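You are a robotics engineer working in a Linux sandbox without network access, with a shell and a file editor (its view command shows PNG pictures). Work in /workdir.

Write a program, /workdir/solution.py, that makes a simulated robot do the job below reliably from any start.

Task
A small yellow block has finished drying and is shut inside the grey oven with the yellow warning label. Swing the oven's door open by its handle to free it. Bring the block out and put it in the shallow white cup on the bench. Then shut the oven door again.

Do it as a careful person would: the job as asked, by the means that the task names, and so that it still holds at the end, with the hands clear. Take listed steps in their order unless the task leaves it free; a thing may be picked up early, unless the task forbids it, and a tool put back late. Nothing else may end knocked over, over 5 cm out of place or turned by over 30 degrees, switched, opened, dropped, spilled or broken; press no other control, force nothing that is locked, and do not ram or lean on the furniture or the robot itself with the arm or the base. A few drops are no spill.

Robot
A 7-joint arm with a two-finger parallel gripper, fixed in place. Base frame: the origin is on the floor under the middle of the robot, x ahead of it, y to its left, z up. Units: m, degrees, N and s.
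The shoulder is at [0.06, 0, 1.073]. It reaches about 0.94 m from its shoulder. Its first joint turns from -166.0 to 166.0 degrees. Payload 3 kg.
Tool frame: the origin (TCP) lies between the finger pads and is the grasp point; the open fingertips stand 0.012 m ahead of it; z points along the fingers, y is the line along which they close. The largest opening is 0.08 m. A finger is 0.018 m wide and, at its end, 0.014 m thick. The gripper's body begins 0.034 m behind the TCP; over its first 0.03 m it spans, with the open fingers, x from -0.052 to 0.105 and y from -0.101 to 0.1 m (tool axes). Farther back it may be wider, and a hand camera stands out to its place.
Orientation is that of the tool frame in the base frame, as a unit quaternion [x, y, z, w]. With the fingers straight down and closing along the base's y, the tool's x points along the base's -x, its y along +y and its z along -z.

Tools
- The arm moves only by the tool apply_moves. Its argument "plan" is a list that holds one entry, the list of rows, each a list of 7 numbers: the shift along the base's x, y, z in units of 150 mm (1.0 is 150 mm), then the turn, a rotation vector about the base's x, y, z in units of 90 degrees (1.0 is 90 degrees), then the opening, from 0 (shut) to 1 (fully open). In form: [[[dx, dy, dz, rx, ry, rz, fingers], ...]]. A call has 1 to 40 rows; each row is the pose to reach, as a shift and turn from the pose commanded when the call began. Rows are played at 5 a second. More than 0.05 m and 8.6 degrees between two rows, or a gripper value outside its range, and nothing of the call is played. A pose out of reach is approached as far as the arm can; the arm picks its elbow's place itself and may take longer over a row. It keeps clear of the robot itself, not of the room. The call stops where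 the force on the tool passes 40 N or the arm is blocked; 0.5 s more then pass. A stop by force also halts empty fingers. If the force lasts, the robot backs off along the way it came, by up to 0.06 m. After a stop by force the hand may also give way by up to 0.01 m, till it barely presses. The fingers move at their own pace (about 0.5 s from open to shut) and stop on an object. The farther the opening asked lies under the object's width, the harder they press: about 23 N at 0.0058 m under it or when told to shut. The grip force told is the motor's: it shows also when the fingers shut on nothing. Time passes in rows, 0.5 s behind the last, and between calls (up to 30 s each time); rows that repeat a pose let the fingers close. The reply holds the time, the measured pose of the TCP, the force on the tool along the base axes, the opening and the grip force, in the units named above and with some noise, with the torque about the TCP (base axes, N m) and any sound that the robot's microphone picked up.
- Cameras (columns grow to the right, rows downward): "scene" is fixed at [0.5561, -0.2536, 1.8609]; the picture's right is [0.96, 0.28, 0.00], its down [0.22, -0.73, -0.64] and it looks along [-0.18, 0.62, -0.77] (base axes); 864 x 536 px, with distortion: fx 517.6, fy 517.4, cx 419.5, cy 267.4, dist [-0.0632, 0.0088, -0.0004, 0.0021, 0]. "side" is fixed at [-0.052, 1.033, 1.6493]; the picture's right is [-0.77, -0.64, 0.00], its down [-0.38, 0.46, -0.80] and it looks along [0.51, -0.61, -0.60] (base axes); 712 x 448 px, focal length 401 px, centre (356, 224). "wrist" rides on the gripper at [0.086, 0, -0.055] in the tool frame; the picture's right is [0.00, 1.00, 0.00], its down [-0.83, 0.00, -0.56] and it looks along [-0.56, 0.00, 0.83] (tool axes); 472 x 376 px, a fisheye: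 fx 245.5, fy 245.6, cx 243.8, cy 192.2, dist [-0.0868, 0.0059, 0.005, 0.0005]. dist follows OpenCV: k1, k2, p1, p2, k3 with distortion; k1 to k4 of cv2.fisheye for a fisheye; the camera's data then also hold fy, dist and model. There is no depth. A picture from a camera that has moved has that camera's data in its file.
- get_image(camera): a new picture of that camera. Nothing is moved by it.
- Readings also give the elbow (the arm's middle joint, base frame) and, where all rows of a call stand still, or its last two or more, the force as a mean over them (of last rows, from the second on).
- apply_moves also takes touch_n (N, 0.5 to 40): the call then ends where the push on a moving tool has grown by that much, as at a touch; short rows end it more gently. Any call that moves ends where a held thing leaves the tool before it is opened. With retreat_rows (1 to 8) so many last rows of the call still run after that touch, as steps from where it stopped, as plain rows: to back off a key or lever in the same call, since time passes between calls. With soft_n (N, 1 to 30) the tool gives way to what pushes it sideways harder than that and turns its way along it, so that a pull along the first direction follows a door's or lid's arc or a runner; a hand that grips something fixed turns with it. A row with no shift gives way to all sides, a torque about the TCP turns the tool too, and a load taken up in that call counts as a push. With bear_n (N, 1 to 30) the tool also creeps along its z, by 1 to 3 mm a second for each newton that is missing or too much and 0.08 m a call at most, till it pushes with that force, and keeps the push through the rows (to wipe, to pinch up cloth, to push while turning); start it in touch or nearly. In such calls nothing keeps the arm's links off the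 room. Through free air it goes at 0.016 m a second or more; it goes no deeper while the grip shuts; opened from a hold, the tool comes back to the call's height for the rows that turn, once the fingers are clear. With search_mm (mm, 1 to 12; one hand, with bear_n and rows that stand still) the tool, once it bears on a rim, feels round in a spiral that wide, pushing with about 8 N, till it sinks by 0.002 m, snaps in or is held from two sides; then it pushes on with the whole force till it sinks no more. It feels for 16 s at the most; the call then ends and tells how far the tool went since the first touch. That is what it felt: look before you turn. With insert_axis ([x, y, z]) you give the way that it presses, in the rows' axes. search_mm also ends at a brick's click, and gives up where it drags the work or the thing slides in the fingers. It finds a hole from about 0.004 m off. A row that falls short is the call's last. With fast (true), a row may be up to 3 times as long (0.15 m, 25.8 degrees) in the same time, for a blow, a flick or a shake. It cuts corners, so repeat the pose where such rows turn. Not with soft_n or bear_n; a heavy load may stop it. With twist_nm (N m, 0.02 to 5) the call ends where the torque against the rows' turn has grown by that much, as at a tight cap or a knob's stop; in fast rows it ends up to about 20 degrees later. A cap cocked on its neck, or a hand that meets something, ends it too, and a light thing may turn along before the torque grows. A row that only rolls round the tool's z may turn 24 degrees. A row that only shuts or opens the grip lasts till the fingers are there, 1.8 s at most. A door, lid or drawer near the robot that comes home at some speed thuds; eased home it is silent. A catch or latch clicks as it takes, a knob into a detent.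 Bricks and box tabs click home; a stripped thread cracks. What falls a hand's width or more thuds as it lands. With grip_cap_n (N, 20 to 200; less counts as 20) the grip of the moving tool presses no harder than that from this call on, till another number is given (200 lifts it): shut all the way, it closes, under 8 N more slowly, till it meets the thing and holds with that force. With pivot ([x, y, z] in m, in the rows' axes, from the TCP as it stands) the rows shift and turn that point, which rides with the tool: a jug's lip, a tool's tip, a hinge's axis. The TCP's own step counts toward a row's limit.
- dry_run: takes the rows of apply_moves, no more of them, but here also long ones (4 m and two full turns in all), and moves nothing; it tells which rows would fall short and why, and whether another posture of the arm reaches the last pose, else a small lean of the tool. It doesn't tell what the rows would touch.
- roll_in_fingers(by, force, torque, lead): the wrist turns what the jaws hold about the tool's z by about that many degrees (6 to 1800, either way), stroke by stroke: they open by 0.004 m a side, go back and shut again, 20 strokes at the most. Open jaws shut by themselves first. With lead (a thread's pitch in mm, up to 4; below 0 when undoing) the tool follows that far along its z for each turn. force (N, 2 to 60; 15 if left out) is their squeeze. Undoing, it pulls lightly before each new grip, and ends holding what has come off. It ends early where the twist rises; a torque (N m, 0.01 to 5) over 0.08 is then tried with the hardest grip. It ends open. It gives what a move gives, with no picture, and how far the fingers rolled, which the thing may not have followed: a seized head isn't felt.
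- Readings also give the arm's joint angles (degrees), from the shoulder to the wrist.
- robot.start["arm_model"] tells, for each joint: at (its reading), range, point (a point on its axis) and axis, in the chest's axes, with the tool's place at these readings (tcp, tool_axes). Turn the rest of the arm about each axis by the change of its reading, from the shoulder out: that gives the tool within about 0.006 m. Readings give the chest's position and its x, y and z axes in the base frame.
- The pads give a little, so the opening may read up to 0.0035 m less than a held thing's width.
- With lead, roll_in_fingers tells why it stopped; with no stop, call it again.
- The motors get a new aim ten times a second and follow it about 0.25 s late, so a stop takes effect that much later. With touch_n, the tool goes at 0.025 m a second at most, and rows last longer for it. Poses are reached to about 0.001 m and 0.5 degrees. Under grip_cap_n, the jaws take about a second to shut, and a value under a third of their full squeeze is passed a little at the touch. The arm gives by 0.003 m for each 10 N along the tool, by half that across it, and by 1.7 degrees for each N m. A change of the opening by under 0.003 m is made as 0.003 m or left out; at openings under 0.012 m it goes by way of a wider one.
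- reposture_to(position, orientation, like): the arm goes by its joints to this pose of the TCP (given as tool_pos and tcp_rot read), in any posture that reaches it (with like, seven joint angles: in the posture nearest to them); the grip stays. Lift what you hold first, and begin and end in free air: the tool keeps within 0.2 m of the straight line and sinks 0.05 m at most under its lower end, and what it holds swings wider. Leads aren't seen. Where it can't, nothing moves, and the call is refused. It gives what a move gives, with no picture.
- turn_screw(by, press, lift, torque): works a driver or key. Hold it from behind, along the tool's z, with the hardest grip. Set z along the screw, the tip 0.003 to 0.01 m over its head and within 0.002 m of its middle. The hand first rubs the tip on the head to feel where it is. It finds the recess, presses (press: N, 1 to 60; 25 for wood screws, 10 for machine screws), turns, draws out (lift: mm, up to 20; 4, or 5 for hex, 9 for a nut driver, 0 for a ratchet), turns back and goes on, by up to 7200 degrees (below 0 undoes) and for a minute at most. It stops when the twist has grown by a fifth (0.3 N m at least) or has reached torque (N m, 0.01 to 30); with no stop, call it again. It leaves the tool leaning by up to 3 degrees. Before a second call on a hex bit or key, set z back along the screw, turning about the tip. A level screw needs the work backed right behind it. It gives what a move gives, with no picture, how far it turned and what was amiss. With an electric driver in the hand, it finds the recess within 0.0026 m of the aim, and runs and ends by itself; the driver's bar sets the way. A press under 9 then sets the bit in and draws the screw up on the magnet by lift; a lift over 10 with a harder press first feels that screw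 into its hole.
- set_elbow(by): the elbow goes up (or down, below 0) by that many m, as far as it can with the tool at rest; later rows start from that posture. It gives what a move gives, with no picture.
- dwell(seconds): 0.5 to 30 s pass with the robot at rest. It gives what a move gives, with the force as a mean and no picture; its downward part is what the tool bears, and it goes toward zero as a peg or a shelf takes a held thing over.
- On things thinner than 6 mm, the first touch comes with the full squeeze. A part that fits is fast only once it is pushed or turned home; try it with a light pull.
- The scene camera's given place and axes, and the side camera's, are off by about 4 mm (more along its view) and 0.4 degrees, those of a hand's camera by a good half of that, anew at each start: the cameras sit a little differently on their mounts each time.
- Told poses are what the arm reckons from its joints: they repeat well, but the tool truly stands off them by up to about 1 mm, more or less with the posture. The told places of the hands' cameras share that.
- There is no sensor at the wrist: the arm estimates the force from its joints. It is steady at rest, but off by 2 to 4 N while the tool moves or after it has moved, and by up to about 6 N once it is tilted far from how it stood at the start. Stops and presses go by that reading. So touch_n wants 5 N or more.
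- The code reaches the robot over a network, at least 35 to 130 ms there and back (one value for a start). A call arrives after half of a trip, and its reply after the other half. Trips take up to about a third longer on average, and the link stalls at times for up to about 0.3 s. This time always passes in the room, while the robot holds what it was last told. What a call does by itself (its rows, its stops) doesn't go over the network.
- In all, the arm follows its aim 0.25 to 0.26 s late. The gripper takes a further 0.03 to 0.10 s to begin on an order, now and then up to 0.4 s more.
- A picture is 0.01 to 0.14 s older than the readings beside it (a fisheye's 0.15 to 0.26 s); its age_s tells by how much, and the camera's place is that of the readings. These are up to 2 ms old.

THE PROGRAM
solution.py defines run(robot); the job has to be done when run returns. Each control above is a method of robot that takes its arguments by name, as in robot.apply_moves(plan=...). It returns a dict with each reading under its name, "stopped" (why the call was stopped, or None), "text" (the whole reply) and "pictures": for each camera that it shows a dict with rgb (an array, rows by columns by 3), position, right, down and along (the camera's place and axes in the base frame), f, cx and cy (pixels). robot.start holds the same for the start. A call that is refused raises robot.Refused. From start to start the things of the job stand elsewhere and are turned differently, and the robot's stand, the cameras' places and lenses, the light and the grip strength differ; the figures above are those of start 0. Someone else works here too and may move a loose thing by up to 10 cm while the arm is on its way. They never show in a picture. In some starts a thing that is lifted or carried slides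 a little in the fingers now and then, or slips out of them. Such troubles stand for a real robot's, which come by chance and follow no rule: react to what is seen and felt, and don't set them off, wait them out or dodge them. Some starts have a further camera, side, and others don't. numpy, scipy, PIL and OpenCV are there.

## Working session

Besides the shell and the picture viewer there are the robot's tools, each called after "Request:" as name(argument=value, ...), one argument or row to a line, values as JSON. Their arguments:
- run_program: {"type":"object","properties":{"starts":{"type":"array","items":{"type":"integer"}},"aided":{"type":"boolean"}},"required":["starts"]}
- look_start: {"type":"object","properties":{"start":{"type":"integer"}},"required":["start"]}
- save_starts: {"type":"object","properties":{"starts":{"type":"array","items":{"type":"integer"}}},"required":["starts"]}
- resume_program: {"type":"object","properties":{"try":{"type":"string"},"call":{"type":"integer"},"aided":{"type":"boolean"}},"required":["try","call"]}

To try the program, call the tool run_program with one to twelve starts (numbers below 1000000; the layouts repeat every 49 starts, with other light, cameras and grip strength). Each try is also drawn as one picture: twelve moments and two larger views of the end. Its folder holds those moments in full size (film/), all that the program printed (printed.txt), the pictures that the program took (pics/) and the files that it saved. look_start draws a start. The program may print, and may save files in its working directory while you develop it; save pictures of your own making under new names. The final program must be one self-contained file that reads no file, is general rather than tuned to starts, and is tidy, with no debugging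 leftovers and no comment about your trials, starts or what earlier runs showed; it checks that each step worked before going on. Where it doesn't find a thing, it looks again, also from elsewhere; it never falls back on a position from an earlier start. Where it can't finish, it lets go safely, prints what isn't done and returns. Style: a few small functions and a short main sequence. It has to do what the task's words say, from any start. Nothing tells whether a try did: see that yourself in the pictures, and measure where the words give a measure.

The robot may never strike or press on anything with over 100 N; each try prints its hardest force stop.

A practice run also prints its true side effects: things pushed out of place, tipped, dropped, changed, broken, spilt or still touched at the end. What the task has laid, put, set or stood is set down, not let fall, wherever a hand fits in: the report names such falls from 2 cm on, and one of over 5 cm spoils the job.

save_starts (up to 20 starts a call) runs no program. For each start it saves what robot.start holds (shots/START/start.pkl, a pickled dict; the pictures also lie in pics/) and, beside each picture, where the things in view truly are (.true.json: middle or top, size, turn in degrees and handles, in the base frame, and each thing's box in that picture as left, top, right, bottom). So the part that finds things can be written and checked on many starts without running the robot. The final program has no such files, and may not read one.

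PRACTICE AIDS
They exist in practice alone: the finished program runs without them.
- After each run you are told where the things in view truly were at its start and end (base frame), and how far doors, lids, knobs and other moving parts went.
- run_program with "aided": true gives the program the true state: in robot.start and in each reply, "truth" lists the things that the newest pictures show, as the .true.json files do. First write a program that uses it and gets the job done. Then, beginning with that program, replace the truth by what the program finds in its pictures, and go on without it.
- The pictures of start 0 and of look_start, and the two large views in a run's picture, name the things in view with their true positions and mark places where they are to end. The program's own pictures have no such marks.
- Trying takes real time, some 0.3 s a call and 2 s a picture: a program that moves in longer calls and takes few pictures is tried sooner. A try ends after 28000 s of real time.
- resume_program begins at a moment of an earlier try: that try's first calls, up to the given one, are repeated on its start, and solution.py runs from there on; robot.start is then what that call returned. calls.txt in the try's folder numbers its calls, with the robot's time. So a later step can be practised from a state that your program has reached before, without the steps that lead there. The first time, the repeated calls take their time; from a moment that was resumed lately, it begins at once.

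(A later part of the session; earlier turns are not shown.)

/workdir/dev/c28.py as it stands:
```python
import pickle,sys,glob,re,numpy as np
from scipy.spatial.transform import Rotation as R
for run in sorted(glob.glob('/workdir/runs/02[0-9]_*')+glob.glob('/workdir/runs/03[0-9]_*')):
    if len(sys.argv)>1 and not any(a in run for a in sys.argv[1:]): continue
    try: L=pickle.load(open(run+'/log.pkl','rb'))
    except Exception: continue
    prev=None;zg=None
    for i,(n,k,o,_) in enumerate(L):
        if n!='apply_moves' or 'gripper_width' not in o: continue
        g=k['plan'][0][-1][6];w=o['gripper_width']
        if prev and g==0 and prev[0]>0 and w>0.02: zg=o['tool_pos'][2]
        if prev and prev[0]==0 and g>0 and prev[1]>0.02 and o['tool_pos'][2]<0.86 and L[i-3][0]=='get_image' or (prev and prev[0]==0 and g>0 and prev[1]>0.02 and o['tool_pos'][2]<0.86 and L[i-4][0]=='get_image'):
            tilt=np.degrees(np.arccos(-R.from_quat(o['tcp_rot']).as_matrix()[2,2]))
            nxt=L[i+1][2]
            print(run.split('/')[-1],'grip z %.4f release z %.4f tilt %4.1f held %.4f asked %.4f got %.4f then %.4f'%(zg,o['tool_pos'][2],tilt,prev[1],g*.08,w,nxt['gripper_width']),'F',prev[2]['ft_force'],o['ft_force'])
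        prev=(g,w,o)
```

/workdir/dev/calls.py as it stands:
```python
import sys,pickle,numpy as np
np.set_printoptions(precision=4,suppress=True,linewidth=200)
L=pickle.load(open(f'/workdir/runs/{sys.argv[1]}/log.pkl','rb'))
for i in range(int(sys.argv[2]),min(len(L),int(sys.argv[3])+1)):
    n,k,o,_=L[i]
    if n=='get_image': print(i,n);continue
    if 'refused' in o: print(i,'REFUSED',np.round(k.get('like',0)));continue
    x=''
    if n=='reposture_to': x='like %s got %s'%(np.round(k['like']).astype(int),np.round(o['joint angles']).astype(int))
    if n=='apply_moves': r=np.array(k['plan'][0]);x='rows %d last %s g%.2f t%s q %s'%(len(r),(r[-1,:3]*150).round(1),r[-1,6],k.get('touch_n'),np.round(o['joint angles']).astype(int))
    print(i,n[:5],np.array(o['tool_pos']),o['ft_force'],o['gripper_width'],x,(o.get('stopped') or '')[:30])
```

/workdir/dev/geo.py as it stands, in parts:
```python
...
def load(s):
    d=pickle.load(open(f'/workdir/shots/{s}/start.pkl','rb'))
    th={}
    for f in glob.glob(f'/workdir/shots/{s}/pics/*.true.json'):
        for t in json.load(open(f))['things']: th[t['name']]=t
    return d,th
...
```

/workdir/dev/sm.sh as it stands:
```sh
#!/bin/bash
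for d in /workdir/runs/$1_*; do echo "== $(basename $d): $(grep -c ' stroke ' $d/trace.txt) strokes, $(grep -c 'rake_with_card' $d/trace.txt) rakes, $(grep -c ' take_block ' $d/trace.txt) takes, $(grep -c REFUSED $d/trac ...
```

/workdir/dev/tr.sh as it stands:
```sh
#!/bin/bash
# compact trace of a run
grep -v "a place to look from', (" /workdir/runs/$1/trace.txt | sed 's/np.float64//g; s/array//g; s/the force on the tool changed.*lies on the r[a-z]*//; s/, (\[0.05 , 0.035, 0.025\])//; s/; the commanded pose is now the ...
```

Request:
run_program(
  starts=[226,227,229,231,232,234,237,238,240,241,242,243],
)

```text
start 226: the program ran to its end; ended at 224 s after 119 calls; force stops 0; side effects: none; picture: runs/034_start226/film.png
truly, at the start (base frame, m): drying oven door middle [0.248, 0.619, 1.073], turned to 0.0 degrees (shut 0.0, open 110.0); glue cup top [-0.003, 0.532, 0.804], turned 115.0 degrees
truly, at the end (base frame, m): drying oven door middle [0.248, 0.619, 1.073], turned to -0.0 degrees (shut 0.0, open 110.0); glue block middle [-0.003, 0.532, 0.816], turned -132.0 degrees; glue cup top [-0.003, 0.532, 0.804], turned 115.0 degrees; small made-up carton front flap middle [0.21, 0.844, 1.554], turned to 100.0 degrees (shut 0.0, open 150.0); small made-up carton middle [0.21, 0.918, 1.47], turned 0.0 degrees; drying oven power switch middle [0.1, 0.623, 0.864], turned to -12.0 degrees (shut -12.0, open 12.0)
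truly, parts that move: drying oven door turns from 0 (shut) to 110 (open) degrees: 0 at the start, 0 to 90 on the way, -0 at the end; small made-up carton front flap turns from 0 (shut) to 150 (open) degrees: 100 at the start, 100 to 100 on the way, 100 at the end; drying oven power switch turns from -12 (shut) to 12 (open) degrees: -12 at the start, -12 to -12 on the way, -12 at the end; small made-up carton right flap turns from 0 (shut) to 150 (open) degrees: 100 at the start, 100 to 100 on the way, 100 at the end; sample balance side door slides from 0 (shut) to 108 (open) mm: 0 at the start, 0 to 0 on the way, 0 at the end; sample balance tare button slides from 0 (shut) to 2 (open) mm: -0 at the start, -0 to -0 on the way, -0 at the end; drying oven wall switch turns from -12 (shut) to 12 (open) degrees: 12 at the start, 12 to 12 on the way, 12 at the end; pressure gauge needle turns from 0 (shut) to 270 (open) degrees: -0 at the start, -0 to -0 on the way, -0 at the end
Trouble with the block: the arm was stopped on its way: the held thing left the tool; the commanded pose is now the measured one
The block has slipped from the fingers.
The block lies in the cup and the oven is shut.

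start 227: the program ran to its end; ended at 266 s after 133 calls; force stops 0; side effects: none; picture: runs/034_start227/film.png
truly, at the start (base frame, m): drying oven door middle [0.769, 0.152, 1.073], turned to 0.0 degrees (shut 0.0, open 110.0); glue cup top [0.668, 0.276, 0.804], turned 145.0 degrees
truly, at the end (base frame, m): drying oven door middle [0.768, 0.152, 1.073], turned to 0.0 degrees (shut 0.0, open 110.0); glue block middle [0.669, 0.277, 0.816], turned 54.0 degrees; glue cup top [0.668, 0.276, 0.804], turned 145.0 degrees; small made-up carton front flap middle [0.994, 0.19, 1.554], turned to 100.0 degrees (shut 0.0, open 150.0); small made-up carton middle [1.068, 0.19, 1.47], turned -90.0 degrees; drying oven power switch middle [0.773, 0.3, 0.864], turned to -12.0 degrees (shut -12.0, open 12.0)
truly, parts that move: drying oven door turns from 0 (shut) to 110 (open) degrees: 0 at the start, 0 to 105.3 on the way, 0 at the end; small made-up carton front flap turns from 0 (shut) to 150 (open) degrees: 100 at the start, 100 to 100 on the way, 100 at the end; drying oven power switch turns from -12 (shut) to 12 (open) degrees: -12 at the start, -12 to -12 on the way, -12 at the end; small made-up carton right flap turns from 0 (shut) to 150 (open) degrees: 100 at the start, 100 to 100 on the way, 100 at the end; sample balance side door slides from 0 (shut) to 108 (open) mm: 0 at the start, 0 to 0 on the way, 0 at the end; sample balance tare button slides from 0 (shut) to 2 (open) mm: -0 at the start, -0 to -0 on the way, -0 at the end; sample clamp lever turns from 0 (shut) to 80 (open) degrees: 0 at the start, 0 to 0 on the way, 0 at the end; drying oven wall switch turns from -12 (shut) to 12 (open) degrees: 12 at the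 start, 12 to 12 on the way, 12 at the end
The block lies in the cup and the oven is shut.

start 229: the program ran to its end; ended at 258 s after 129 calls; force stops 0; side effects: none; picture: runs/034_start229/film.png
truly, at the start (base frame, m): drying oven door middle [0.769, 0.152, 1.073], turned to 0.0 degrees (shut 0.0, open 110.0); glue cup top [0.628, 0.541, 0.804], turned -70.0 degrees
truly, at the end (base frame, m): drying oven door middle [0.769, 0.152, 1.073], turned to -0.0 degrees (shut 0.0, open 110.0); glue block middle [0.633, 0.534, 0.816], turned 88.0 degrees; glue cup top [0.631, 0.54, 0.804], turned -70.0 degrees; small made-up carton front flap middle [0.994, 0.19, 1.554], turned to 100.0 degrees (shut 0.0, open 150.0); small made-up carton middle [1.068, 0.19, 1.47], turned -90.0 degrees; drying oven power switch middle [0.773, 0.3, 0.864], turned to -12.0 degrees (shut -12.0, open 12.0)
truly, parts that move: drying oven door turns from 0 (shut) to 110 (open) degrees: 0 at the start, 0 to 104.9 on the way, -0 at the end; small made-up carton front flap turns from 0 (shut) to 150 (open) degrees: 100 at the start, 100 to 100 on the way, 100 at the end; drying oven power switch turns from -12 (shut) to 12 (open) degrees: -12 at the start, -12 to -12 on the way, -12 at the end; small made-up carton right flap turns from 0 (shut) to 150 (open) degrees: 100 at the start, 100 to 100 on the way, 100 at the end; sample balance side door slides from 0 (shut) to 108 (open) mm: 0 at the start, 0 to 0 on the way, 0 at the end; sample balance tare button slides from 0 (shut) to 2 (open) mm: -0 at the start, -0 to -0 on the way, -0 at the end; sample clamp lever turns from 0 (shut) to 80 (open) degrees: 0 at the start, 0 to 0 on the way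, 0 at the end; reject carton front flap turns from 0 (shut) to 150 (open) degrees: 140 at the start, 140 to 140 on the way, 140 at the end
The block lies in the cup and the oven is shut.

start 231: the program ran to its end; ended at 271 s after 142 calls; force stops 0; side effects: none; picture: runs/034_start231/film.png
truly, at the start (base frame, m): drying oven door middle [0.398, 0.668, 1.073], turned to 0.0 degrees (shut 0.0, open 110.0); glue cup top [0.111, 0.65, 0.804], turned 85.0 degrees
truly, at the end (base frame, m): drying oven door middle [0.398, 0.668, 1.073], turned to 0.0 degrees (shut 0.0, open 110.0); glue block middle [0.111, 0.648, 0.816], turned -103.0 degrees; glue cup top [0.111, 0.65, 0.804], turned 85.0 degrees; small made-up carton front flap middle [0.36, 0.894, 1.554], turned to 100.0 degrees (shut 0.0, open 150.0); small made-up carton middle [0.36, 0.968, 1.47], turned 0.0 degrees; drying oven power switch middle [0.25, 0.673, 0.864], turned to -12.0 degrees (shut -12.0, open 12.0)
truly, parts that move: drying oven door turns from 0 (shut) to 110 (open) degrees: 0 at the start, 0 to 79.2 on the way, 0 at the end; small made-up carton front flap turns from 0 (shut) to 150 (open) degrees: 100 at the start, 100 to 100 on the way, 100 at the end; drying oven power switch turns from -12 (shut) to 12 (open) degrees: -12 at the start, -12 to -12 on the way, -12 at the end; sample balance side door slides from 0 (shut) to 108 (open) mm: 0 at the start, 0 to 0 on the way, 0 at the end; sample balance tare button slides from 0 (shut) to 2 (open) mm: -0 at the start, -0 to -0 on the way, -0 at the end; small made-up carton right flap turns from 0 (shut) to 150 (open) degrees: 100 at the start, 100 to 100 on the way, 100 at the end; small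 made-up carton left flap turns from 0 (shut) to 150 (open) degrees: 100 at the start, 100 to 100 on the way, 100 at the end
The block lies in the cup and the oven is shut.

start 232: the program ran to its end; ended at 360 s after 180 calls; force stops 0; side effects: none; picture: runs/034_start232/film.png
truly, at the start (base frame, m): drying oven door middle [0.719, 0.252, 1.073], turned to 0.0 degrees (shut 0.0, open 110.0); glue cup top [0.598, 0.451, 0.804], turned 171.0 degrees
truly, at the end (base frame, m): drying oven door middle [0.719, 0.252, 1.073], turned to -0.0 degrees (shut 0.0, open 110.0); glue block middle [0.597, 0.455, 0.816], turned -63.0 degrees; glue cup top [0.598, 0.451, 0.804], turned 171.0 degrees; small made-up carton front flap middle [0.944, 0.29, 1.554], turned to 100.0 degrees (shut 0.0, open 150.0); small made-up carton middle [1.018, 0.29, 1.47], turned -90.0 degrees; drying oven power switch middle [0.723, 0.4, 0.864], turned to -12.0 degrees (shut -12.0, open 12.0)
truly, parts that move: drying oven door turns from 0 (shut) to 110 (open) degrees: 0 at the start, 0 to 104.3 on the way, -0 at the end; small made-up carton front flap turns from 0 (shut) to 150 (open) degrees: 100 at the start, 100 to 100 on the way, 100 at the end; drying oven power switch turns from -12 (shut) to 12 (open) degrees: -12 at the start, -12 to -12 on the way, -12 at the end; sample balance side door slides from 0 (shut) to 108 (open) mm: 0 at the start, 0 to 0 on the way, 0 at the end; sample balance tare button slides from 0 (shut) to 2 (open) mm: -0 at the start, -0 to -0 on the way, -0 at the end; sample clamp lever turns from 0 (shut) to 80 (open) degrees: 0 at the start, 0 to 0 on the way, 0 at the end; pressure gauge needle turns from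 0 (shut) to 270 (open) degrees: -0 at the start, -0 to -0 on the way, -0 at the end
Trouble with the block: the arm does not take a posture to take the block
Trouble with the block: the arm does not take a posture to take the block
Trouble with the block: the arm was stopped on its way: stopped in row 5: the held thing left the tool; the commanded pose is now the measured one
The block has slipped from the fingers.
The block lies in the cup and the oven is shut.

start 234: the program ran to its end; ended at 267 s after 131 calls; force stops 0; side effects: none; picture: runs/034_start234/film.png
truly, at the start (base frame, m): drying oven door middle [0.769, 0.102, 1.073], turned to 0.0 degrees (shut 0.0, open 110.0); glue cup top [0.661, 0.366, 0.804], turned -171.0 degrees
truly, at the end (base frame, m): drying oven door middle [0.769, 0.102, 1.073], turned to 0.0 degrees (shut 0.0, open 110.0); glue block middle [0.665, 0.368, 0.816], turned -61.0 degrees; glue cup top [0.662, 0.366, 0.804], turned -170.0 degrees; small made-up carton front flap middle [0.994, 0.14, 1.554], turned to 100.0 degrees (shut 0.0, open 150.0); small made-up carton middle [1.068, 0.14, 1.47], turned -90.0 degrees; drying oven power switch middle [0.773, 0.25, 0.864], turned to -12.0 degrees (shut -12.0, open 12.0)
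truly, parts that move: drying oven door turns from 0 (shut) to 110 (open) degrees: 0 at the start, 0 to 104.4 on the way, 0 at the end; small made-up carton front flap turns from 0 (shut) to 150 (open) degrees: 100 at the start, 100 to 100 on the way, 100 at the end; drying oven power switch turns from -12 (shut) to 12 (open) degrees: -12 at the start, -12 to -12 on the way, -12 at the end; sample balance side door slides from 0 (shut) to 108 (open) mm: 0 at the start, 0 to 0 on the way, 0 at the end; sample balance tare button slides from 0 (shut) to 2 (open) mm: -0 at the start, -0 to -0 on the way, -0 at the end; sample clamp lever turns from 0 (shut) to 80 (open) degrees: 0 at the start, 0 to 0 on the way, 0 at the end; small made-up carton right flap turns from 0 (shut) to 150 (open) degrees: 100 at the start, 100 to 100 on the way, 100 at the end; drying oven wall switch turns from -12 (shut) to 12 (open) degrees: 12 at the start, 12 to 12 on the way, 12 at the end
The block lies in the cup and the oven is shut.

start 237: the program ran to its end; ended at 314 s after 156 calls; force stops 0; side effects: none; picture: runs/034_start237/film.png
truly, at the start (base frame, m): drying oven door middle [0.769, 0.152, 1.073], turned to 0.0 degrees (shut 0.0, open 110.0); glue cup top [0.529, 0.335, 0.804], turned -10.0 degrees
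truly, at the end (base frame, m): drying oven door middle [0.769, 0.152, 1.073], turned to -0.0 degrees (shut 0.0, open 110.0); glue block middle [0.531, 0.337, 0.816], turned 169.0 degrees; glue cup top [0.529, 0.335, 0.804], turned -10.0 degrees; small made-up carton front flap middle [0.994, 0.19, 1.554], turned to 100.0 degrees (shut 0.0, open 150.0); small made-up carton middle [1.068, 0.19, 1.47], turned -90.0 degrees; drying oven power switch middle [0.773, 0.3, 0.864], turned to -12.0 degrees (shut -12.0, open 12.0)
truly, parts that move: drying oven door turns from 0 (shut) to 110 (open) degrees: 0 at the start, 0 to 104.6 on the way, -0 at the end; small made-up carton front flap turns from 0 (shut) to 150 (open) degrees: 100 at the start, 100 to 100 on the way, 100 at the end; sample balance side door slides from 0 (shut) to 108 (open) mm: 0 at the start, 0 to 0 on the way, 0 at the end; drying oven power switch turns from -12 (shut) to 12 (open) degrees: -12 at the start, -12 to -12 on the way, -12 at the end; sample balance tare button slides from 0 (shut) to 2 (open) mm: -0 at the start, -0 to -0 on the way, -0 at the end; small made-up carton right flap turns from 0 (shut) to 150 (open) degrees: 100 at the start, 100 to 100 on the way, 100 at the end; drying oven wall switch turns from -12 (shut) to 12 (open) degrees: 12 at the start, 12 to 12 on the way, 12 at the end
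Trouble with the block: the arm was stopped on its way: stopped in row 10: the held thing left the tool; the commanded pose is now the measured one
The block has slipped from the fingers.
The block lies in the cup and the oven is shut.

start 238: the program ran to its end; ended at 254 s after 130 calls; force stops 0; side effects: none; picture: runs/034_start238/film.png
truly, at the start (base frame, m): drying oven door middle [0.542, 0.262, 1.073], turned to 0.0 degrees (shut 0.0, open 110.0); glue cup top [0.227, 0.366, 0.804], turned 110.0 degrees; sample balance side door middle [0.29, 0.627, 0.992], slid to 0.0 (shut 0.0, open 0.108); foam sample middle [0.529, 0.699, 1.435]; foam sample middle [0.416, 0.812, 1.44]
truly, at the end (base frame, m): drying oven door middle [0.542, 0.262, 1.073], turned to 0.0 degrees (shut 0.0, open 110.0); glue block middle [0.224, 0.364, 0.816], turned 5.0 degrees; glue cup top [0.227, 0.366, 0.804], turned 110.0 degrees; small made-up carton front flap middle [0.674, 0.448, 1.554], turned to 100.0 degrees (shut 0.0, open 150.0); small made-up carton middle [0.727, 0.501, 1.47], turned -45.0 degrees; drying oven power switch middle [0.44, 0.37, 0.864], turned to -12.0 degrees (shut -12.0, open 12.0)
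truly, parts that move: drying oven door turns from 0 (shut) to 110 (open) degrees: 0 at the start, 0 to 103.4 on the way, 0 at the end; sample balance side door slides from 0 (shut) to 108 (open) mm: 0 at the start, 0 to 0 on the way, 0 at the end; small made-up carton front flap turns from 0 (shut) to 150 (open) degrees: 100 at the start, 100 to 100 on the way, 100 at the end; small made-up carton left flap turns from 0 (shut) to 150 (open) degrees: 100 at the start, 100 to 100 on the way, 100 at the end; small made-up carton right flap turns from 0 (shut) to 150 (open) degrees: 100 at the start, 100 to 100 on the way, 100 at the end; drying oven power switch turns from -12 (shut) to 12 (open) degrees: -12 at the start, -12 to -12 on the way, -12 at the end; sample balance tare button slides from 0 (shut) to 2 (open) mm: -0 at the start, -0 to -0 on the way, -0 at the end; drying oven wall switch turns from -12 (shut) to 12 (open) degrees: 12 at the start, 12 to 12 on the way, 12 at the end
The block lies in the cup and the oven is shut.

start 240: the program ran to its end; ended at 263 s after 133 calls; force stops 0; side effects: none; picture: runs/034_start240/film.png
truly, at the start (base frame, m): drying oven door middle [0.819, 0.102, 1.073], turned to 0.0 degrees (shut 0.0, open 110.0); glue cup top [0.596, 0.37, 0.804], turned 144.0 degrees
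truly, at the end (base frame, m): drying oven door middle [0.819, 0.102, 1.073], turned to -0.0 degrees (shut 0.0, open 110.0); glue block middle [0.593, 0.372, 0.816], turned 124.0 degrees; glue cup top [0.596, 0.37, 0.804], turned 144.0 degrees; small made-up carton front flap middle [1.044, 0.14, 1.554], turned to 100.0 degrees (shut 0.0, open 150.0); small made-up carton middle [1.118, 0.14, 1.47], turned -90.0 degrees; drying oven power switch middle [0.823, 0.25, 0.864], turned to -12.0 degrees (shut -12.0, open 12.0)
truly, parts that move: drying oven door turns from 0 (shut) to 110 (open) degrees: 0 at the start, 0 to 105 on the way, -0 at the end; small made-up carton front flap turns from 0 (shut) to 150 (open) degrees: 100 at the start, 100 to 100 on the way, 100 at the end; drying oven power switch turns from -12 (shut) to 12 (open) degrees: -12 at the start, -12 to -12 on the way, -12 at the end; sample balance side door slides from 0 (shut) to 108 (open) mm: 0 at the start, 0 to 0 on the way, 0 at the end; sample balance tare button slides from 0 (shut) to 2 (open) mm: -0 at the start, -0 to -0 on the way, -0 at the end; sample clamp lever turns from 0 (shut) to 80 (open) degrees: 0 at the start, 0 to 0 on the way, 0 at the end; drying oven wall switch turns from -12 (shut) to 12 (open) degrees: 12 at the start, 12 to 12 on the way, 12 at the end
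The block lies in the cup and the oven is shut.

start 241: the program ran to its end; ended at 310 s after 146 calls; force stops 0; side effects: none; picture: runs/034_start241/film.png
truly, at the start (base frame, m): drying oven door middle [0.819, 0.102, 1.073], turned to 0.0 degrees (shut 0.0, open 110.0); glue cup top [0.678, 0.359, 0.804], turned 100.0 degrees
truly, at the end (base frame, m): drying oven door middle [0.819, 0.102, 1.073], turned to -0.0 degrees (shut 0.0, open 110.0); glue block middle [0.677, 0.357, 0.821], turned 143.0 degrees; glue cup top [0.678, 0.359, 0.804], turned 100.0 degrees; small made-up carton front flap middle [1.044, 0.14, 1.554], turned to 100.0 degrees (shut 0.0, open 150.0); small made-up carton middle [1.118, 0.14, 1.47], turned -90.0 degrees
truly, parts that move: drying oven door turns from 0 (shut) to 110 (open) degrees: 0 at the start, 0 to 105.1 on the way, -0 at the end; small made-up carton front flap turns from 0 (shut) to 150 (open) degrees: 100 at the start, 100 to 100 on the way, 100 at the end; drying oven power switch turns from -12 (shut) to 12 (open) degrees: -12 at the start, -12 to -12 on the way, -12 at the end; small made-up carton right flap turns from 0 (shut) to 150 (open) degrees: 100 at the start, 100 to 100 on the way, 100 at the end; sample balance side door slides from 0 (shut) to 108 (open) mm: 0 at the start, 0 to 0 on the way, 0 at the end; sample balance tare button slides from 0 (shut) to 2 (open) mm: -0 at the start, -0 to -0 on the way, -0 at the end; sample clamp lever turns from 0 (shut) to 80 (open) degrees: 0 at the start, 0 to 0 on the way, 0 at the end; small made-up carton left flap turns from 0 (shut) to 150 (open) degrees: 100 at the start, 100 to 100 on the way, 100 at the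 end
The block lies in the cup and the oven is shut.

start 242: the program ran to its end; ended at 258 s after 128 calls; force stops 0; side effects: none; picture: runs/034_start242/film.png
truly, at the start (base frame, m): drying oven door middle [0.436, 0.651, 1.073], turned to 0.0 degrees (shut 0.0, open 110.0); glue cup top [0.287, 0.603, 0.804], turned -146.0 degrees
truly, at the end (base frame, m): drying oven door middle [0.436, 0.651, 1.073], turned to 0.0 degrees (shut 0.0, open 110.0); glue block middle [0.29, 0.6, 0.816], turned -2.0 degrees; glue cup top [0.287, 0.603, 0.804], turned -146.0 degrees; small made-up carton middle [0.621, 0.89, 1.47], turned -45.0 degrees; drying oven power switch middle [0.334, 0.758, 0.864], turned to -12.0 degrees (shut -12.0, open 12.0)
truly, parts that move: drying oven door turns from 0 (shut) to 110 (open) degrees: 0 at the start, 0 to 104.3 on the way, 0 at the end; drying oven power switch turns from -12 (shut) to 12 (open) degrees: -12 at the start, -12 to -12 on the way, -12 at the end; sample balance side door slides from 0 (shut) to 108 (open) mm: 0 at the start, 0 to 0 on the way, 0 at the end; sample balance tare button slides from 0 (shut) to 2 (open) mm: -0 at the start, -0 to -0 on the way, -0 at the end; meter switch turns from -12 (shut) to 12 (open) degrees: -12 at the start, -12 to -12 on the way, -12 at the end; pressure gauge needle turns from 0 (shut) to 270 (open) degrees: -0 at the start, -0 to -0 on the way, -0 at the end
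Trouble with the block: the arm was stopped on its way: stopped in row 10: the held thing left the tool; the commanded pose is now the measured one
The block has slipped from the fingers.
The block lies in the cup and the oven is shut.

start 243: the program ran to its end; ended at 311 s after 146 calls; force stops 0; side effects: none; picture: runs/034_start243/film.png
truly, at the start (base frame, m): drying oven door middle [0.819, 0.102, 1.073], turned to 0.0 degrees (shut 0.0, open 110.0); glue cup top [0.596, 0.498, 0.804], turned -58.0 degrees
truly, at the end (base frame, m): drying oven door middle [0.819, 0.102, 1.073], turned to 0.0 degrees (shut 0.0, open 110.0); glue block middle [0.599, 0.499, 0.816], turned 90.0 degrees; glue cup top [0.598, 0.497, 0.804], turned -58.0 degrees; small made-up carton front flap middle [1.044, 0.14, 1.554], turned to 100.0 degrees (shut 0.0, open 150.0); small made-up carton middle [1.118, 0.14, 1.47], turned -90.0 degrees; drying oven power switch middle [0.823, 0.25, 0.864], turned to -12.0 degrees (shut -12.0, open 12.0)
truly, parts that move: drying oven door turns from 0 (shut) to 110 (open) degrees: 0 at the start, 0 to 104.1 on the way, 0 at the end; small made-up carton front flap turns from 0 (shut) to 150 (open) degrees: 100 at the start, 100 to 100 on the way, 100 at the end; drying oven power switch turns from -12 (shut) to 12 (open) degrees: -12 at the start, -12 to -12 on the way, -12 at the end; sample balance side door slides from 0 (shut) to 108 (open) mm: 0 at the start, 0 to 0 on the way, 0 at the end; sample balance tare button slides from 0 (shut) to 2 (open) mm: -0 at the start, -0 to -0 on the way, -0 at the end; small made-up carton right flap turns from 0 (shut) to 150 (open) degrees: 100 at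 the start, 100 to 100 on the way, 100 at the end; drying oven wall switch turns from -12 (shut) to 12 (open) degrees: 12 at the start, 12 to 12 on the way, 12 at the end; small made-up carton left flap turns from 0 (shut) to 150 (open) degrees: 100 at the start, 100 to 100 on the way, 100 at the end
The block lies in the cup and the oven is shut.
```

```bash
cd /workdir; dev/sm.sh 034 | cut -c1-130 | grep ==; python dev/c28.py 034; dev/tr.sh 034_start232 150 | sed -n 6,40p
```

```text
== 034_start226: 0 strokes, 0 rakes, 2 takes, 0 refused, Fmax 6, cpu 52 calls 120, door ((0.2), (([-0.001,  0.001, -0.108]), (0.06
== 034_start227: 1 strokes, 0 rakes, 2 takes, 0 refused, Fmax 9, cpu 57 calls 134, door ((0.2), (([ 0.   , -0.001, -0.222]), (0.11
== 034_start229: 0 strokes, 0 rakes, 2 takes, 1 refused, Fmax 12, cpu 55 calls 130, door ((1.0), (([-0.001,  0.   ,  0.467]), (0.0
== 034_start231: 1 strokes, 0 rakes, 2 takes, 0 refused, Fmax 9, cpu 58 calls 143, door ((0.4), (([0.001, 0.001, 0.848]), (0.07811
== 034_start232: 0 strokes, 0 rakes, 5 takes, 0 refused, Fmax 15, cpu 87 calls 181, door ((0.2), (([-0.002,  0.003, -0.132]), (0.0
== 034_start234: 1 strokes, 0 rakes, 2 takes, 0 refused, Fmax 12, cpu 57 calls 132, door ((0.4), (([0.001, 0.002, 0.914]), (0.0797
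== 034_start237: 1 strokes, 0 rakes, 3 takes, 0 refused, Fmax 9, cpu 73 calls 157, door ((-0.2), (([ 0.001, -0.001,  0.044]), (0.1
== 034_start238: 0 strokes, 0 rakes, 2 takes, 1 refused, Fmax 9, cpu 48 calls 131, door ((1.0), (([-0.001,  0.002,  0.104]), (0.06
== 034_start240: 1 strokes, 0 rakes, 2 takes, 0 refused, Fmax 8, cpu 58 calls 134, door ((1.4), (([-0.002,  0.002,  0.217]), (0.06
== 034_start241: 2 strokes, 0 rakes, 2 takes, 0 refused, Fmax 8, cpu 66 calls 147, door ((0.0), (([ 0.   , -0.   ,  0.175]),
== 034_start242: 0 strokes, 0 rakes, 3 takes, 0 refused, Fmax 11, cpu 54 calls 129, door ((0.0), (([ 0.001, -0.   ,  0.355]), (0.0
== 034_start243: 2 strokes, 0 rakes, 2 takes, 0 refused, Fmax 12, cpu 65 calls 147, door ((0.4), (([-0.   ,  0.002,  0.667]), (0.0
034_start226 grip z 0.8209 release z 0.8345 tilt 12.1 held 0.0344 asked 0.0389 got 0.0385 then 0.0385 F [0.2, -1.4, 0.6] [0.3, -1.4, 0.8]
034_start227 grip z 0.8220 release z 0.8344 tilt 11.8 held 0.0346 asked 0.0391 got 0.0394 then 0.0394 F [0.7, 1.5, 0.0] [0.6, 1.5, 0.2]
034_start229 grip z 0.8219 release z 0.8351 tilt 13.0 held 0.0345 asked 0.0390 got 0.0386 then 0.0386 F [-1.1, 2.6, -1.5] [-1.0, 2.0, -0.7]
034_start231 grip z 0.8218 release z 0.8352 tilt 12.7 held 0.0346 asked 0.0391 got 0.0395 then 0.0395 F [-2.7, -1.1, -1.4] [-2.0, -2.3, -0.5]
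034_start232 grip z 0.8208 release z 0.8354 tilt 12.6 held 0.0344 asked 0.0389 got 0.0385 then 0.0385 F [1.8, -0.1, -0.6] [1.8, -0.2, 0.0]
034_start234 grip z 0.8220 release z 0.8342 tilt 12.4 held 0.0343 asked 0.0388 got 0.0384 then 0.0384 F [1.1, 0.7, -0.2] [1.0, 0.8, 0.1]
034_start237 grip z 0.8224 release z 0.8368 tilt 12.3 held 0.0342 asked 0.0389 got 0.0392 then 0.0392 F [-0.6, -1.4, 1.3] [-0.5, -1.6, 0.0]
034_start238 grip z 0.8215 release z 0.8351 tilt 12.4 held 0.0347 asked 0.0392 got 0.0397 then 0.0397 F [0.0, -0.2, -1.4] [0.0, -0.1, -1.1]
034_start240 grip z 0.8212 release z 0.8349 tilt 12.6 held 0.0344 asked 0.0389 got 0.0386 then 0.0386 F [1.5, 0.4, 1.3] [1.4, 0.4, 1.7]
034_start241 grip z 0.8305 release z 0.8365 tilt 16.6 held 0.0245 asked 0.0290 got 0.0294 then 0.0294 F [-2.2, -1.3, 1.4] [-2.0, -1.3, 1.6]
034_start242 grip z 0.8217 release z 0.8350 tilt 12.5 held 0.0343 asked 0.0388 got 0.0394 then 0.0394 F [-0.8, 1.3, 0.0] [-0.2, 1.8, -0.1]
034_start243 grip z 0.8215 release z 0.8342 tilt 12.7 held 0.0343 asked 0.0388 got 0.0394 then 0.0394 F [-1.0, -0.3, 0.4] [-0.9, -0.4, 0.8]
30 pull_handle ('Fmax 8', 0.0399) 5.1s
36 spot_door ((106.2), (([  0.003,  -0.004, 104.398]), (0.06596824588414356)), 'believed 105.0') 0.1s
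41 spot_block (([0.101, 0.326, 1.032]), 15) 0.1s
45 spot_block (([0.1  , 0.325, 1.032]), 15) 0.1s
45 plan ('take the block', ((11.3), [-0.051, 20.0, 56.975, 0.598, 8.0, -24.937, 0.004], [0, 24, 28, 118, -5, -15, -190])) 3.2s
53 plan ('take the block', ((10.8), [-0.148, 20.0, 56.994, 1.466, 8.0, -21.769, 0.004], [-2, 25, 29, 118, -5, -15, -190])) 1.5s
56 plan ('take the block', ((10.8), [-0.168, 20.0, 56.993, 1.219, 8.0, -21.984, 0.004], [-1, 25, 29, 118, -5, -15, -190])) 2.8s
59 take_block TROUBLE the arm does not take a posture to take the block
65 spot_block (([0.1  , 0.325, 1.032]), 15) 0.1s
65 plan ('take the block', ((10.9), [0.05, 19.686, 56.823, 1.033, 8.0, -23.452, 0.004], [-1, 24, 29, 118, -2, -15, -192])) 1.5s
72 plan ('take the block', ((10.5), [-0.392, 19.812, 56.267, 1.15, 8.0, -20.348, 0.004], [-2, 24, 30, 118, -2, -14, -192])) 1.2s
75 plan ('take the block', ((10.6), [-0.182, 20.0, 55.612, 0.738, 8.0, -21.701, 0.004], [-2, 24, 30, 118, -2, -13, -192])) 1.3s
78 take_block TROUBLE the arm does not take a posture to take the block
85 spot_block (([0.1  , 0.326, 1.032]), 15) 0.1s
85 plan ('take the block', ((11.2), [-0.239, 20.0, 58.662, 0.872, 8.0, -24.211, 0.003], [63, 26, -36, 103, 114, 12, 76])) 2.8s
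98 take_block ('Fmax 4', 0.0349) 2.2s
98 plan ('set the block down', ((1.6), [-0.136, 0.116, -100.23, -2.496, 0.002], [75, 44, -52, 105, -12, 80, -52])) 1.0s
  STOP 107 apply_moves 6 stopped in row 14:  [1.6, -1.1, 2.2] 0.0344
109 put_block ('Fmax 3', 0.0395) 3.1s
114 spot_cup None 0.1s
114 spot_block (([-0.137,  0.114,  0.812]), 81) 0.1s
114 plan ('take the block', ((0.5), [1.522, 0.196, 17.829, -0.399, 90.0, 0.349, 0.003], [94, 57, -82, 120, 44, 67, 89])) 1.8s
  STOP 126 apply_moves None stopped in row 5: the held thing left the tool [0.3, 0.1, -0.7] 0.0
126 take_block TROUBLE the arm was stopped on its way: stopped in row 5: the held thing left the tool
131 spot_cup None 0.0s
131 spot_block (([-0.139,  0.118,  0.812]), 68) 0.1s
131 plan ('take the block', ((0.4), [2.409, 0.138, 17.815, 0.333, 90.0, -0.195, 0.004], [93, 68, -87, 116, 53, 79, 96])) 1.6s
141 take_block ('Fmax 3', 0.0344) 1.9s
141 plan ('set the block down', ((2.9), [-0.108, 0.412, -61.805, -5.296, 0.006], [88, 63, -69, 81, 47, 73, 81])) 1.0s
145 spot_cup [-0.113  0.413  0.845] 0.1s
149 put_block ('Fmax 2', 0.0385) 2.9s
154 spot_cup [-0.113  0.411  0.845] 0.0s
154 spot_block (([-0.113,  0.411,  0.817]), 0) 0.0s
154 plan ('swing the door', ((1.7), [1.5, 1.178, 32.844, 31.308, 31.961, 10.693, 6.645, 15.823], [40, -46, -50, 118, -4, 109, -112])) 3.2s
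  STOP 173 apply_moves 8 stopped in row 8:  [-3.3, 3.6, 0.6] 0.0119
```

```bash
cd /workdir; dev/tr.sh 034_start241 150 | sed -n 6,40p;  dev/tr.sh 034_start231 150 | sed -n 4,40p; dev/tr.sh 034_start229 150 | sed -n 12,26p
```

```text
29 pull_handle ('Fmax 5', 0.0399) 5.9s
34 spot_door ((104.8), (([  0.002,   0.003, 105.524]), (0.08953217173476591)), 'believed 105.0') 0.1s
39 spot_block (([0.148, 0.281, 1.032]), 85) 0.1s
43 spot_block (([0.146, 0.281, 1.032]), 85) 0.1s
43 plan ('draw the block forward', ((1.3), [-9.274, 65.926, -0.142, 0.032, 0.006, -0.051, 1.0, 0.06], [15, 18, -8, 106, -120, 16, -55])) 4.0s
56 stroke ('Fmax 4', 0.0321) 2.2s
61 spot_block (([0.195, 0.208, 1.032]), 90) 0.1s
61 plan ('draw the block forward', ((1.3), [-20.409, 69.089, -0.681, 0.08, -0.002, -0.038, 1.0, 0.06], [20, 15, -16, 112, -117, 24, -53])) 3.4s
  STOP 67 apply_moves 5 stopped in row 7:  [-1.7, 1.8, -0.6] 0.0797
71 stroke ('Fmax 5', 0.0797) 2.1s
75 spot_block (([0.067, 0.207, 1.032]), 91) 0.1s
75 plan ('take the block', ((3.7), [-1.007, -0.016, 40.54, 0.117, 41.567, -0.996, 0.004], [-12, 19, 21, 103, -28, 20, 27])) 1.4s
85 take_block ('Fmax 4', 0.0491) 2.0s
85 plan ('set the block down', ((1.6), [-0.122, 0.282, 21.871, -4.935, 0.001], [-6, 24, 17, 125, -33, -4, 19])) 1.0s
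  STOP 89 apply_moves 10 stopped in row 8: the held thing left the tool [-2.1, 0.2, 1.8] 0.0
91 put_block ('Fmax 5', 0.0537) 3.1s
96 spot_cup [-0.132  0.464  0.845] 0.1s
96 spot_block (([-0.138,  0.277,  0.818]), 121, ([0.05 , 0.025, 0.035])) 0.1s
96 plan ('take the block', ((0.3), [2.177, 0.256, 17.829, 0.09, 89.998, 0.105, 0.004], [40, 24, -23, 110, -12, 44, 86])) 1.9s
106 take_block ('Fmax 4', 0.0245) 2.4s
106 plan ('set the block down', ((0.4), [-0.132, 0.464, -35.957, -1.13, 0.0], [43, 35, -13, 92, -11, 48, 76])) 1.1s
110 spot_cup [-0.134  0.467  0.845] 0.0s
114 put_block ('Fmax 4', 0.0294) 3.3s
119 spot_cup [-0.135  0.466  0.845] 0.0s
119 spot_block (([-0.135,  0.466,  0.817]), 0) 0.0s
119 plan ('swing the door', ((1.1), [1.5, 1.178, 53.716, 53.017, 56.632, -4.584, 4.341, 10.149], [-73, 21, 30, 76, 26, 127, -133])) 3.5s
  STOP 139 apply_moves 8 stopped in row 7:  [-5.9, 0.9, -1.3] 0.0119
141 pull_handle ('Fmax 8', 0.0399) 7.3s
146 spot_door ((0.0), (([ 0.   , -0.   ,  0.175]), (0.0906464789814944)), 'believed 0.0') 0.1s
cpu 66 calls 147
12 spot_cup [-0.012  0.502  0.845] 0.1s
12 plan ('swing the door', ((2.2), [80.0, 1.178, 54.439, 46.503, 47.523, -3.93, -0.214, -28.046], [67, -14, 10, 132, 48, 12, -51])) 2.9s
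31 pull_handle ('Fmax 6', 0.0399) 4.9s
40 spot_door ((79.6), (([ 0.005,  0.002, 79.654]), (0.055355840537603555)), 'believed 80.0') 0.1s
45 spot_block (([0.091, 0.366, 1.032]), 53) 0.1s
49 spot_block (([0.093, 0.364, 1.032]), 51) 0.1s
49 plan ('take the block', None) 2.9s
49 plan ('draw the block forward', ((2.3), [40.884, 67.046, -19.642, 0.001, -0.022, -0.062, 0.612, 0.06], [34, 23, 24, 104, 71, 60, 38])) 4.7s
  STOP 56 apply_moves 5 stopped in row 7:  [-0.5, -3.4, 2.9] 0.0
60 stroke ('Fmax 9', 0.0) 2.5s
65 spot_block (([0.076, 0.295, 1.032]), 51) 0.1s
65 plan ('take the block', ((5.0), [-0.079, -11.549, 47.718, -0.201, 22.165, -12.517, 0.004], [16, 34, 50, 94, 26, 50, -87])) 1.6s
78 take_block ('Fmax 3', 0.0348) 1.9s
78 plan ('set the block down', ((2.7), [-0.126, 0.285, 58.983, -10.028, 0.001], [7, 32, 52, 116, 18, 46, -106])) 1.1s
  STOP 83 apply_moves 6 stopped in row 14:  [-0.9, -1.0, 1.2] 0.0348
85 put_block ('Fmax 3', 0.0397) 3.1s
90 spot_cup [-0.011  0.495  0.845] 0.0s
90 spot_block (([-0.126,  0.283,  0.812]), 61) 0.1s
90 plan ('take the block', ((0.3), [-0.044, -0.122, 17.746, -0.451, 90.0, -0.005, 0.004], [6, 32, 57, 117, -12, 46, -83])) 1.8s
100 take_block ('Fmax 4', 0.0346) 2.3s
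100 plan ('set the block down', ((3.1), [-0.011, 0.495, -12.118, -5.141, 0.006], [53, 27, 34, 112, -28, 36, 27])) 1.2s
105 spot_cup [-0.014  0.499  0.845] 0.1s
109 put_block ('Fmax 4', 0.0395) 3.5s
114 spot_cup [-0.015  0.499  0.845] 0.1s
114 spot_block (([-0.015,  0.499,  0.817]), 0) 0.0s
114 plan ('swing the door', ((1.2), [1.5, 1.117, 80.0, 78.462, 78.844, -26.425, 4.929, 1.709], [1, 48, 6, 56, 58, 130, -118])) 2.9s
  STOP 134 apply_moves 8 stopped in row 5:  [-2.8, -3.9, 3.1] 0.012
136 pull_handle ('Fmax 6', 0.0399) 5.0s
142 spot_door ((0.4), (([0.001, 0.001, 0.848]), (0.07811791744475717)), 'believed 0.0') 0.1s
cpu 58 calls 143
58 plan ('set the block down', ((1.2), [-0.136, 0.408, 69.49, -2.343, 0.002], [54, 27, -28, 116, 107, 42, 54])) 1.1s
  REFUSED 62 reposture_to it found no way there; nothing moved
  STOP 69 apply_moves 6 stopped in row 14:  [-2.3, 1.6, 0.1] 0.0345
71 put_block ('Fmax 4', 0.0386) 10.0s
76 spot_cup [-0.143  0.609  0.845] 0.0s
76 spot_block (([-0.14 ,  0.408,  0.812]), 71) 0.1s
76 plan ('take the block', ((0.5), [0.228, -0.046, 17.746, 0.067, 90.0, -0.624, 0.004], [43, 25, -13, 111, 30, 34, -61])) 1.6s
89 take_block ('Fmax 3', 0.0345) 2.2s
89 plan ('set the block down', ((3.0), [-0.143, 0.609, 89.427, -4.773, 0.006], [50, 48, -11, 69, 21, 56, -56])) 1.1s
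93 spot_cup [-0.137  0.601  0.845] 0.1s
97 put_block ('Fmax 3', 0.0386) 3.5s
102 spot_cup [-0.134  0.604  0.845] 0.1s
102 spot_block (([-0.134,  0.604,  0.817]), 0) 0.0s
102 plan ('swing the door', ((1.2), [1.5, 1.178, 48.199, 48.469, 49.446, 9.058, 19.004, 19.673], [-73, 6, 30, 91, 20, 127, -149])) 4.0s
  STOP 121 apply_moves 8 stopped in row 8:  [-0.5, 0.1, -0.7] 0.0119
```

```bash
cd /workdir; python dev/calls.py 034_start232 45 60 | cut -c1-220;  python dev/calls.py 034_start232 85 98 | cut -c1-220; python - <<'E'
import pickle
L=pickle.load(open('runs/034_start232/log.pkl','rb'))
print([ (j['range']) for j in L[0][2]['arm_model']['joints']] if 'joints' in L[0][2]['arm_model'] else L[0][2]['arm_model'])
E
```

```text
45 get_image
46 apply [0.7248 0.3494 1.0619] [-2.4, 1.1, -2.2] 0.0689 rows 3 last [0. 0. 0.] g0.86 tNone q [  53   26  -27  101 -121   24  -38] 
47 repos [0.6091 0.3796 1.0684] [-1.2, -0.5, -1.3] 0.0689 like [  47   10  -14  117 -105   18  -61] got [  46   10  -13  117 -105   18  -61] 
48 repos [0.4779 0.4055 1.0936] [-1.6, 0.2, -1.3] 0.0689 like [ 41  -6  -1 133 -89  12 -85] got [ 41  -6  -1 133 -89  12 -84] 
49 repos [0.4613 0.4739 1.0766] [-1.7, 0.5, -0.8] 0.0689 like [  34    3    8  130  -62   -1 -117] got [  42    3    1  130  -60   -1 -118] 
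50 repos [0.4778 0.5215 1.0825] [-2.3, 1.3, -1.1] 0.0689 like [  28   11   18  127  -34  -13 -149] got [  32   12   11  124  -49  -13 -134] 
51 repos [0.5441 0.4788 1.0869] [-1.9, 1.0, -0.9] 0.0689 like [  23   13   16  125  -31  -13 -157] got [  20   13   21  126  -22  -13 -166] 
52 repos [0.5185 0.4932 1.0805] [0.2, 0.5, 0.8] 0.0689 like [  16   13   29  127  -15  -11 -173] got [  20   12   24  127  -23  -12 -165] 
53 repos [0.7119 0.3231 1.0561] [-1.1, 0.6, -0.8] 0.0689 like [   0   24   28  118   -5  -15 -190] got [   1   24   24  117  -14  -16 -181] 
54 repos [0.5156 0.515  1.0904] [-2.6, 3.4, -0.4] 0.0689 like [   6   16   42  124  -13  -10 -185] got [   8   16   38  124  -24  -10 -175] 
55 repos [0.5271 0.5167 1.0999] [-2.4, 1.4, 1.0] 0.0689 like [  10   17   36  123  -17  -13 -188] got [  12   17   32  122  -26  -14 -179] 
56 repos [0.7117 0.3218 1.0567] [-2.9, 1.5, 0.0] 0.0689 like [  -2   25   29  118   -5  -15 -190] got [  -2   25   28  118   -9  -15 -186] 
57 repos [0.5071 0.5015 1.0999] [-1.7, 2.2, 0.6] 0.0689 like [   7   15   43  130    2  -21 -190] got [  12   14   37  130   -1  -21 -186] 
58 repos [0.517  0.5163 1.0914] [-2.0, 2.0, 0.5] 0.0689 like [  10   16   38  125   -6  -15 -183] got [  10   16   39  125   -4  -15 -184] 
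59 repos [0.711  0.322  1.0567] [-1.7, 1.5, -1.3] 0.0689 like [  -1   25   29  118   -5  -15 -190] got [   0   24   26  118  -12  -16 -183] 
60 apply [0.7111 0.3211 1.0565] [-1.1, 1.4, -1.1] 0.0799 rows 3 last [0. 0. 0.] g1.00 tNone q [   0   24   26  118  -12  -16 -183] 
85 get_image
86 apply [0.7011 0.3535 1.0541] [-1.2, -0.4, -1.4] 0.0689 rows 3 last [0. 0. 0.] g0.86 tNone q [ 74  30 -53 109 -52   2 -97] 
87 repos [0.6079 0.4183 0.9952] [-1.4, 0.7, -0.1] 0.0689 like [ 74  25 -41 120 -29   0 -67] got [ 74  25 -41 120 -28  -1 -67] 
88 repos [0.5019 0.4573 0.9531] [-1.4, -0.6, -0.9] 0.0689 like [ 74  19 -29 131  -5  -3 -36] got [ 75  19 -29 131  -4  -3 -37] 
89 repos [0.5383 0.4647 1.0341] [-1.3, 0.8, -1.3] 0.0689 like [ 77  15 -30 126  29  -2  -4] got [ 75  15 -28 126  24  -3  -1] 
90 repos [0.5471 0.4626 1.0921] [-2.0, 1.5, -2.5] 0.0689 like [ 80  12 -30 120  63  -2  28] got [ 77  11 -27 121  61  -2  29] 
91 repos [0.6343 0.3902 1.0679] [-2.0, 2.3, -0.9] 0.0689 like [ 72  19 -33 112  88   5  52] got [ 68  18 -29 112  87   4  52] 
92 repos [0.7105 0.3235 1.0572] [-2.1, 2.1, -1.0] 0.0689 like [ 63  26 -36 103 114  12  76] got [ 64  26 -37 104 114  13  77] 
93 apply [0.7647 0.3334 1.0499] [-1.5, 2.0, -0.1] 0.0689 rows 4 last [54.   9.9 -7.6] g0.86 t12 q [ 58  35 -35  93 106  16  87] 
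94 get_image
95 apply [0.8099 0.3643 1.042 ] [-1.0, 1.1, -0.3] 0.0689 rows 4 last [44.8 30.7 -7.9] g0.86 t12 q [ 55  46 -36  80  98  18 100] 
96 apply [0.8094 0.3643 1.0417] [-0.5, 1.0, -0.8] 0.0349 rows 3 last [0. 0. 0.] g0.00 tNone q [ 55  46 -36  80  98  17 100] 
97 apply [0.8101 0.3641 1.0519] [-0.4, 1.3, -2.6] 0.0349 rows 3 last [ 0.1 -0.2 10.3] g0.00 tNone q [ 55  45 -36  80  97  18 100] 
98 apply [0.7098 0.3238 1.0572] [-1.5, 1.1, -1.8] 0.0349 rows 11 last [-99.2 -40.2   5.4] g0.00 tNone q [ 64  26 -36 104 114  12  77] 
{'at': [-1.03, -19.49, -2.38, 93.45, -0.84, 106.09, -3.27], 'range': [[-164.0, 164.0], [-99.0, 99.0], [-164.0, 164.0], [6.0, 174.0], [-164.0, 164.0], [-33.0, 179.0], [-209.0, 119.0]], 'point': [[0.06, 0.0, 0.0], [0.06, 0.0, 0.0], [-0.0454, 0.0019, 0.2979], [0.0322, -0.0029, 0.3254], [0.3778, -0.0253, 0.5107], [0.3778, -0.0253, 0.5107], [0.4655, -0.0307, 0.4036]], 'axis': [[0.0, 0.0, 1.0], [0.018, 0.9998, 0.0], [-0.3336, 0.006, 0.9427], [0.0572, 0.9983, 0.0139], [0.9594, -0.0588, 0.276], [0.0612, 0.9981, -0.0002], [-0.0013, -0.0001, -1.0]], 'slides': [False, False, False, False, False, False, False], 'tcp': [0.4654, -0.0307, 0.3036], 'tool_axes': [[-1.0, 0.0042, 0.0013], [0.0042, 1.0, -0.0001], [-0.0013, -0.0001, -1.0]]}
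```

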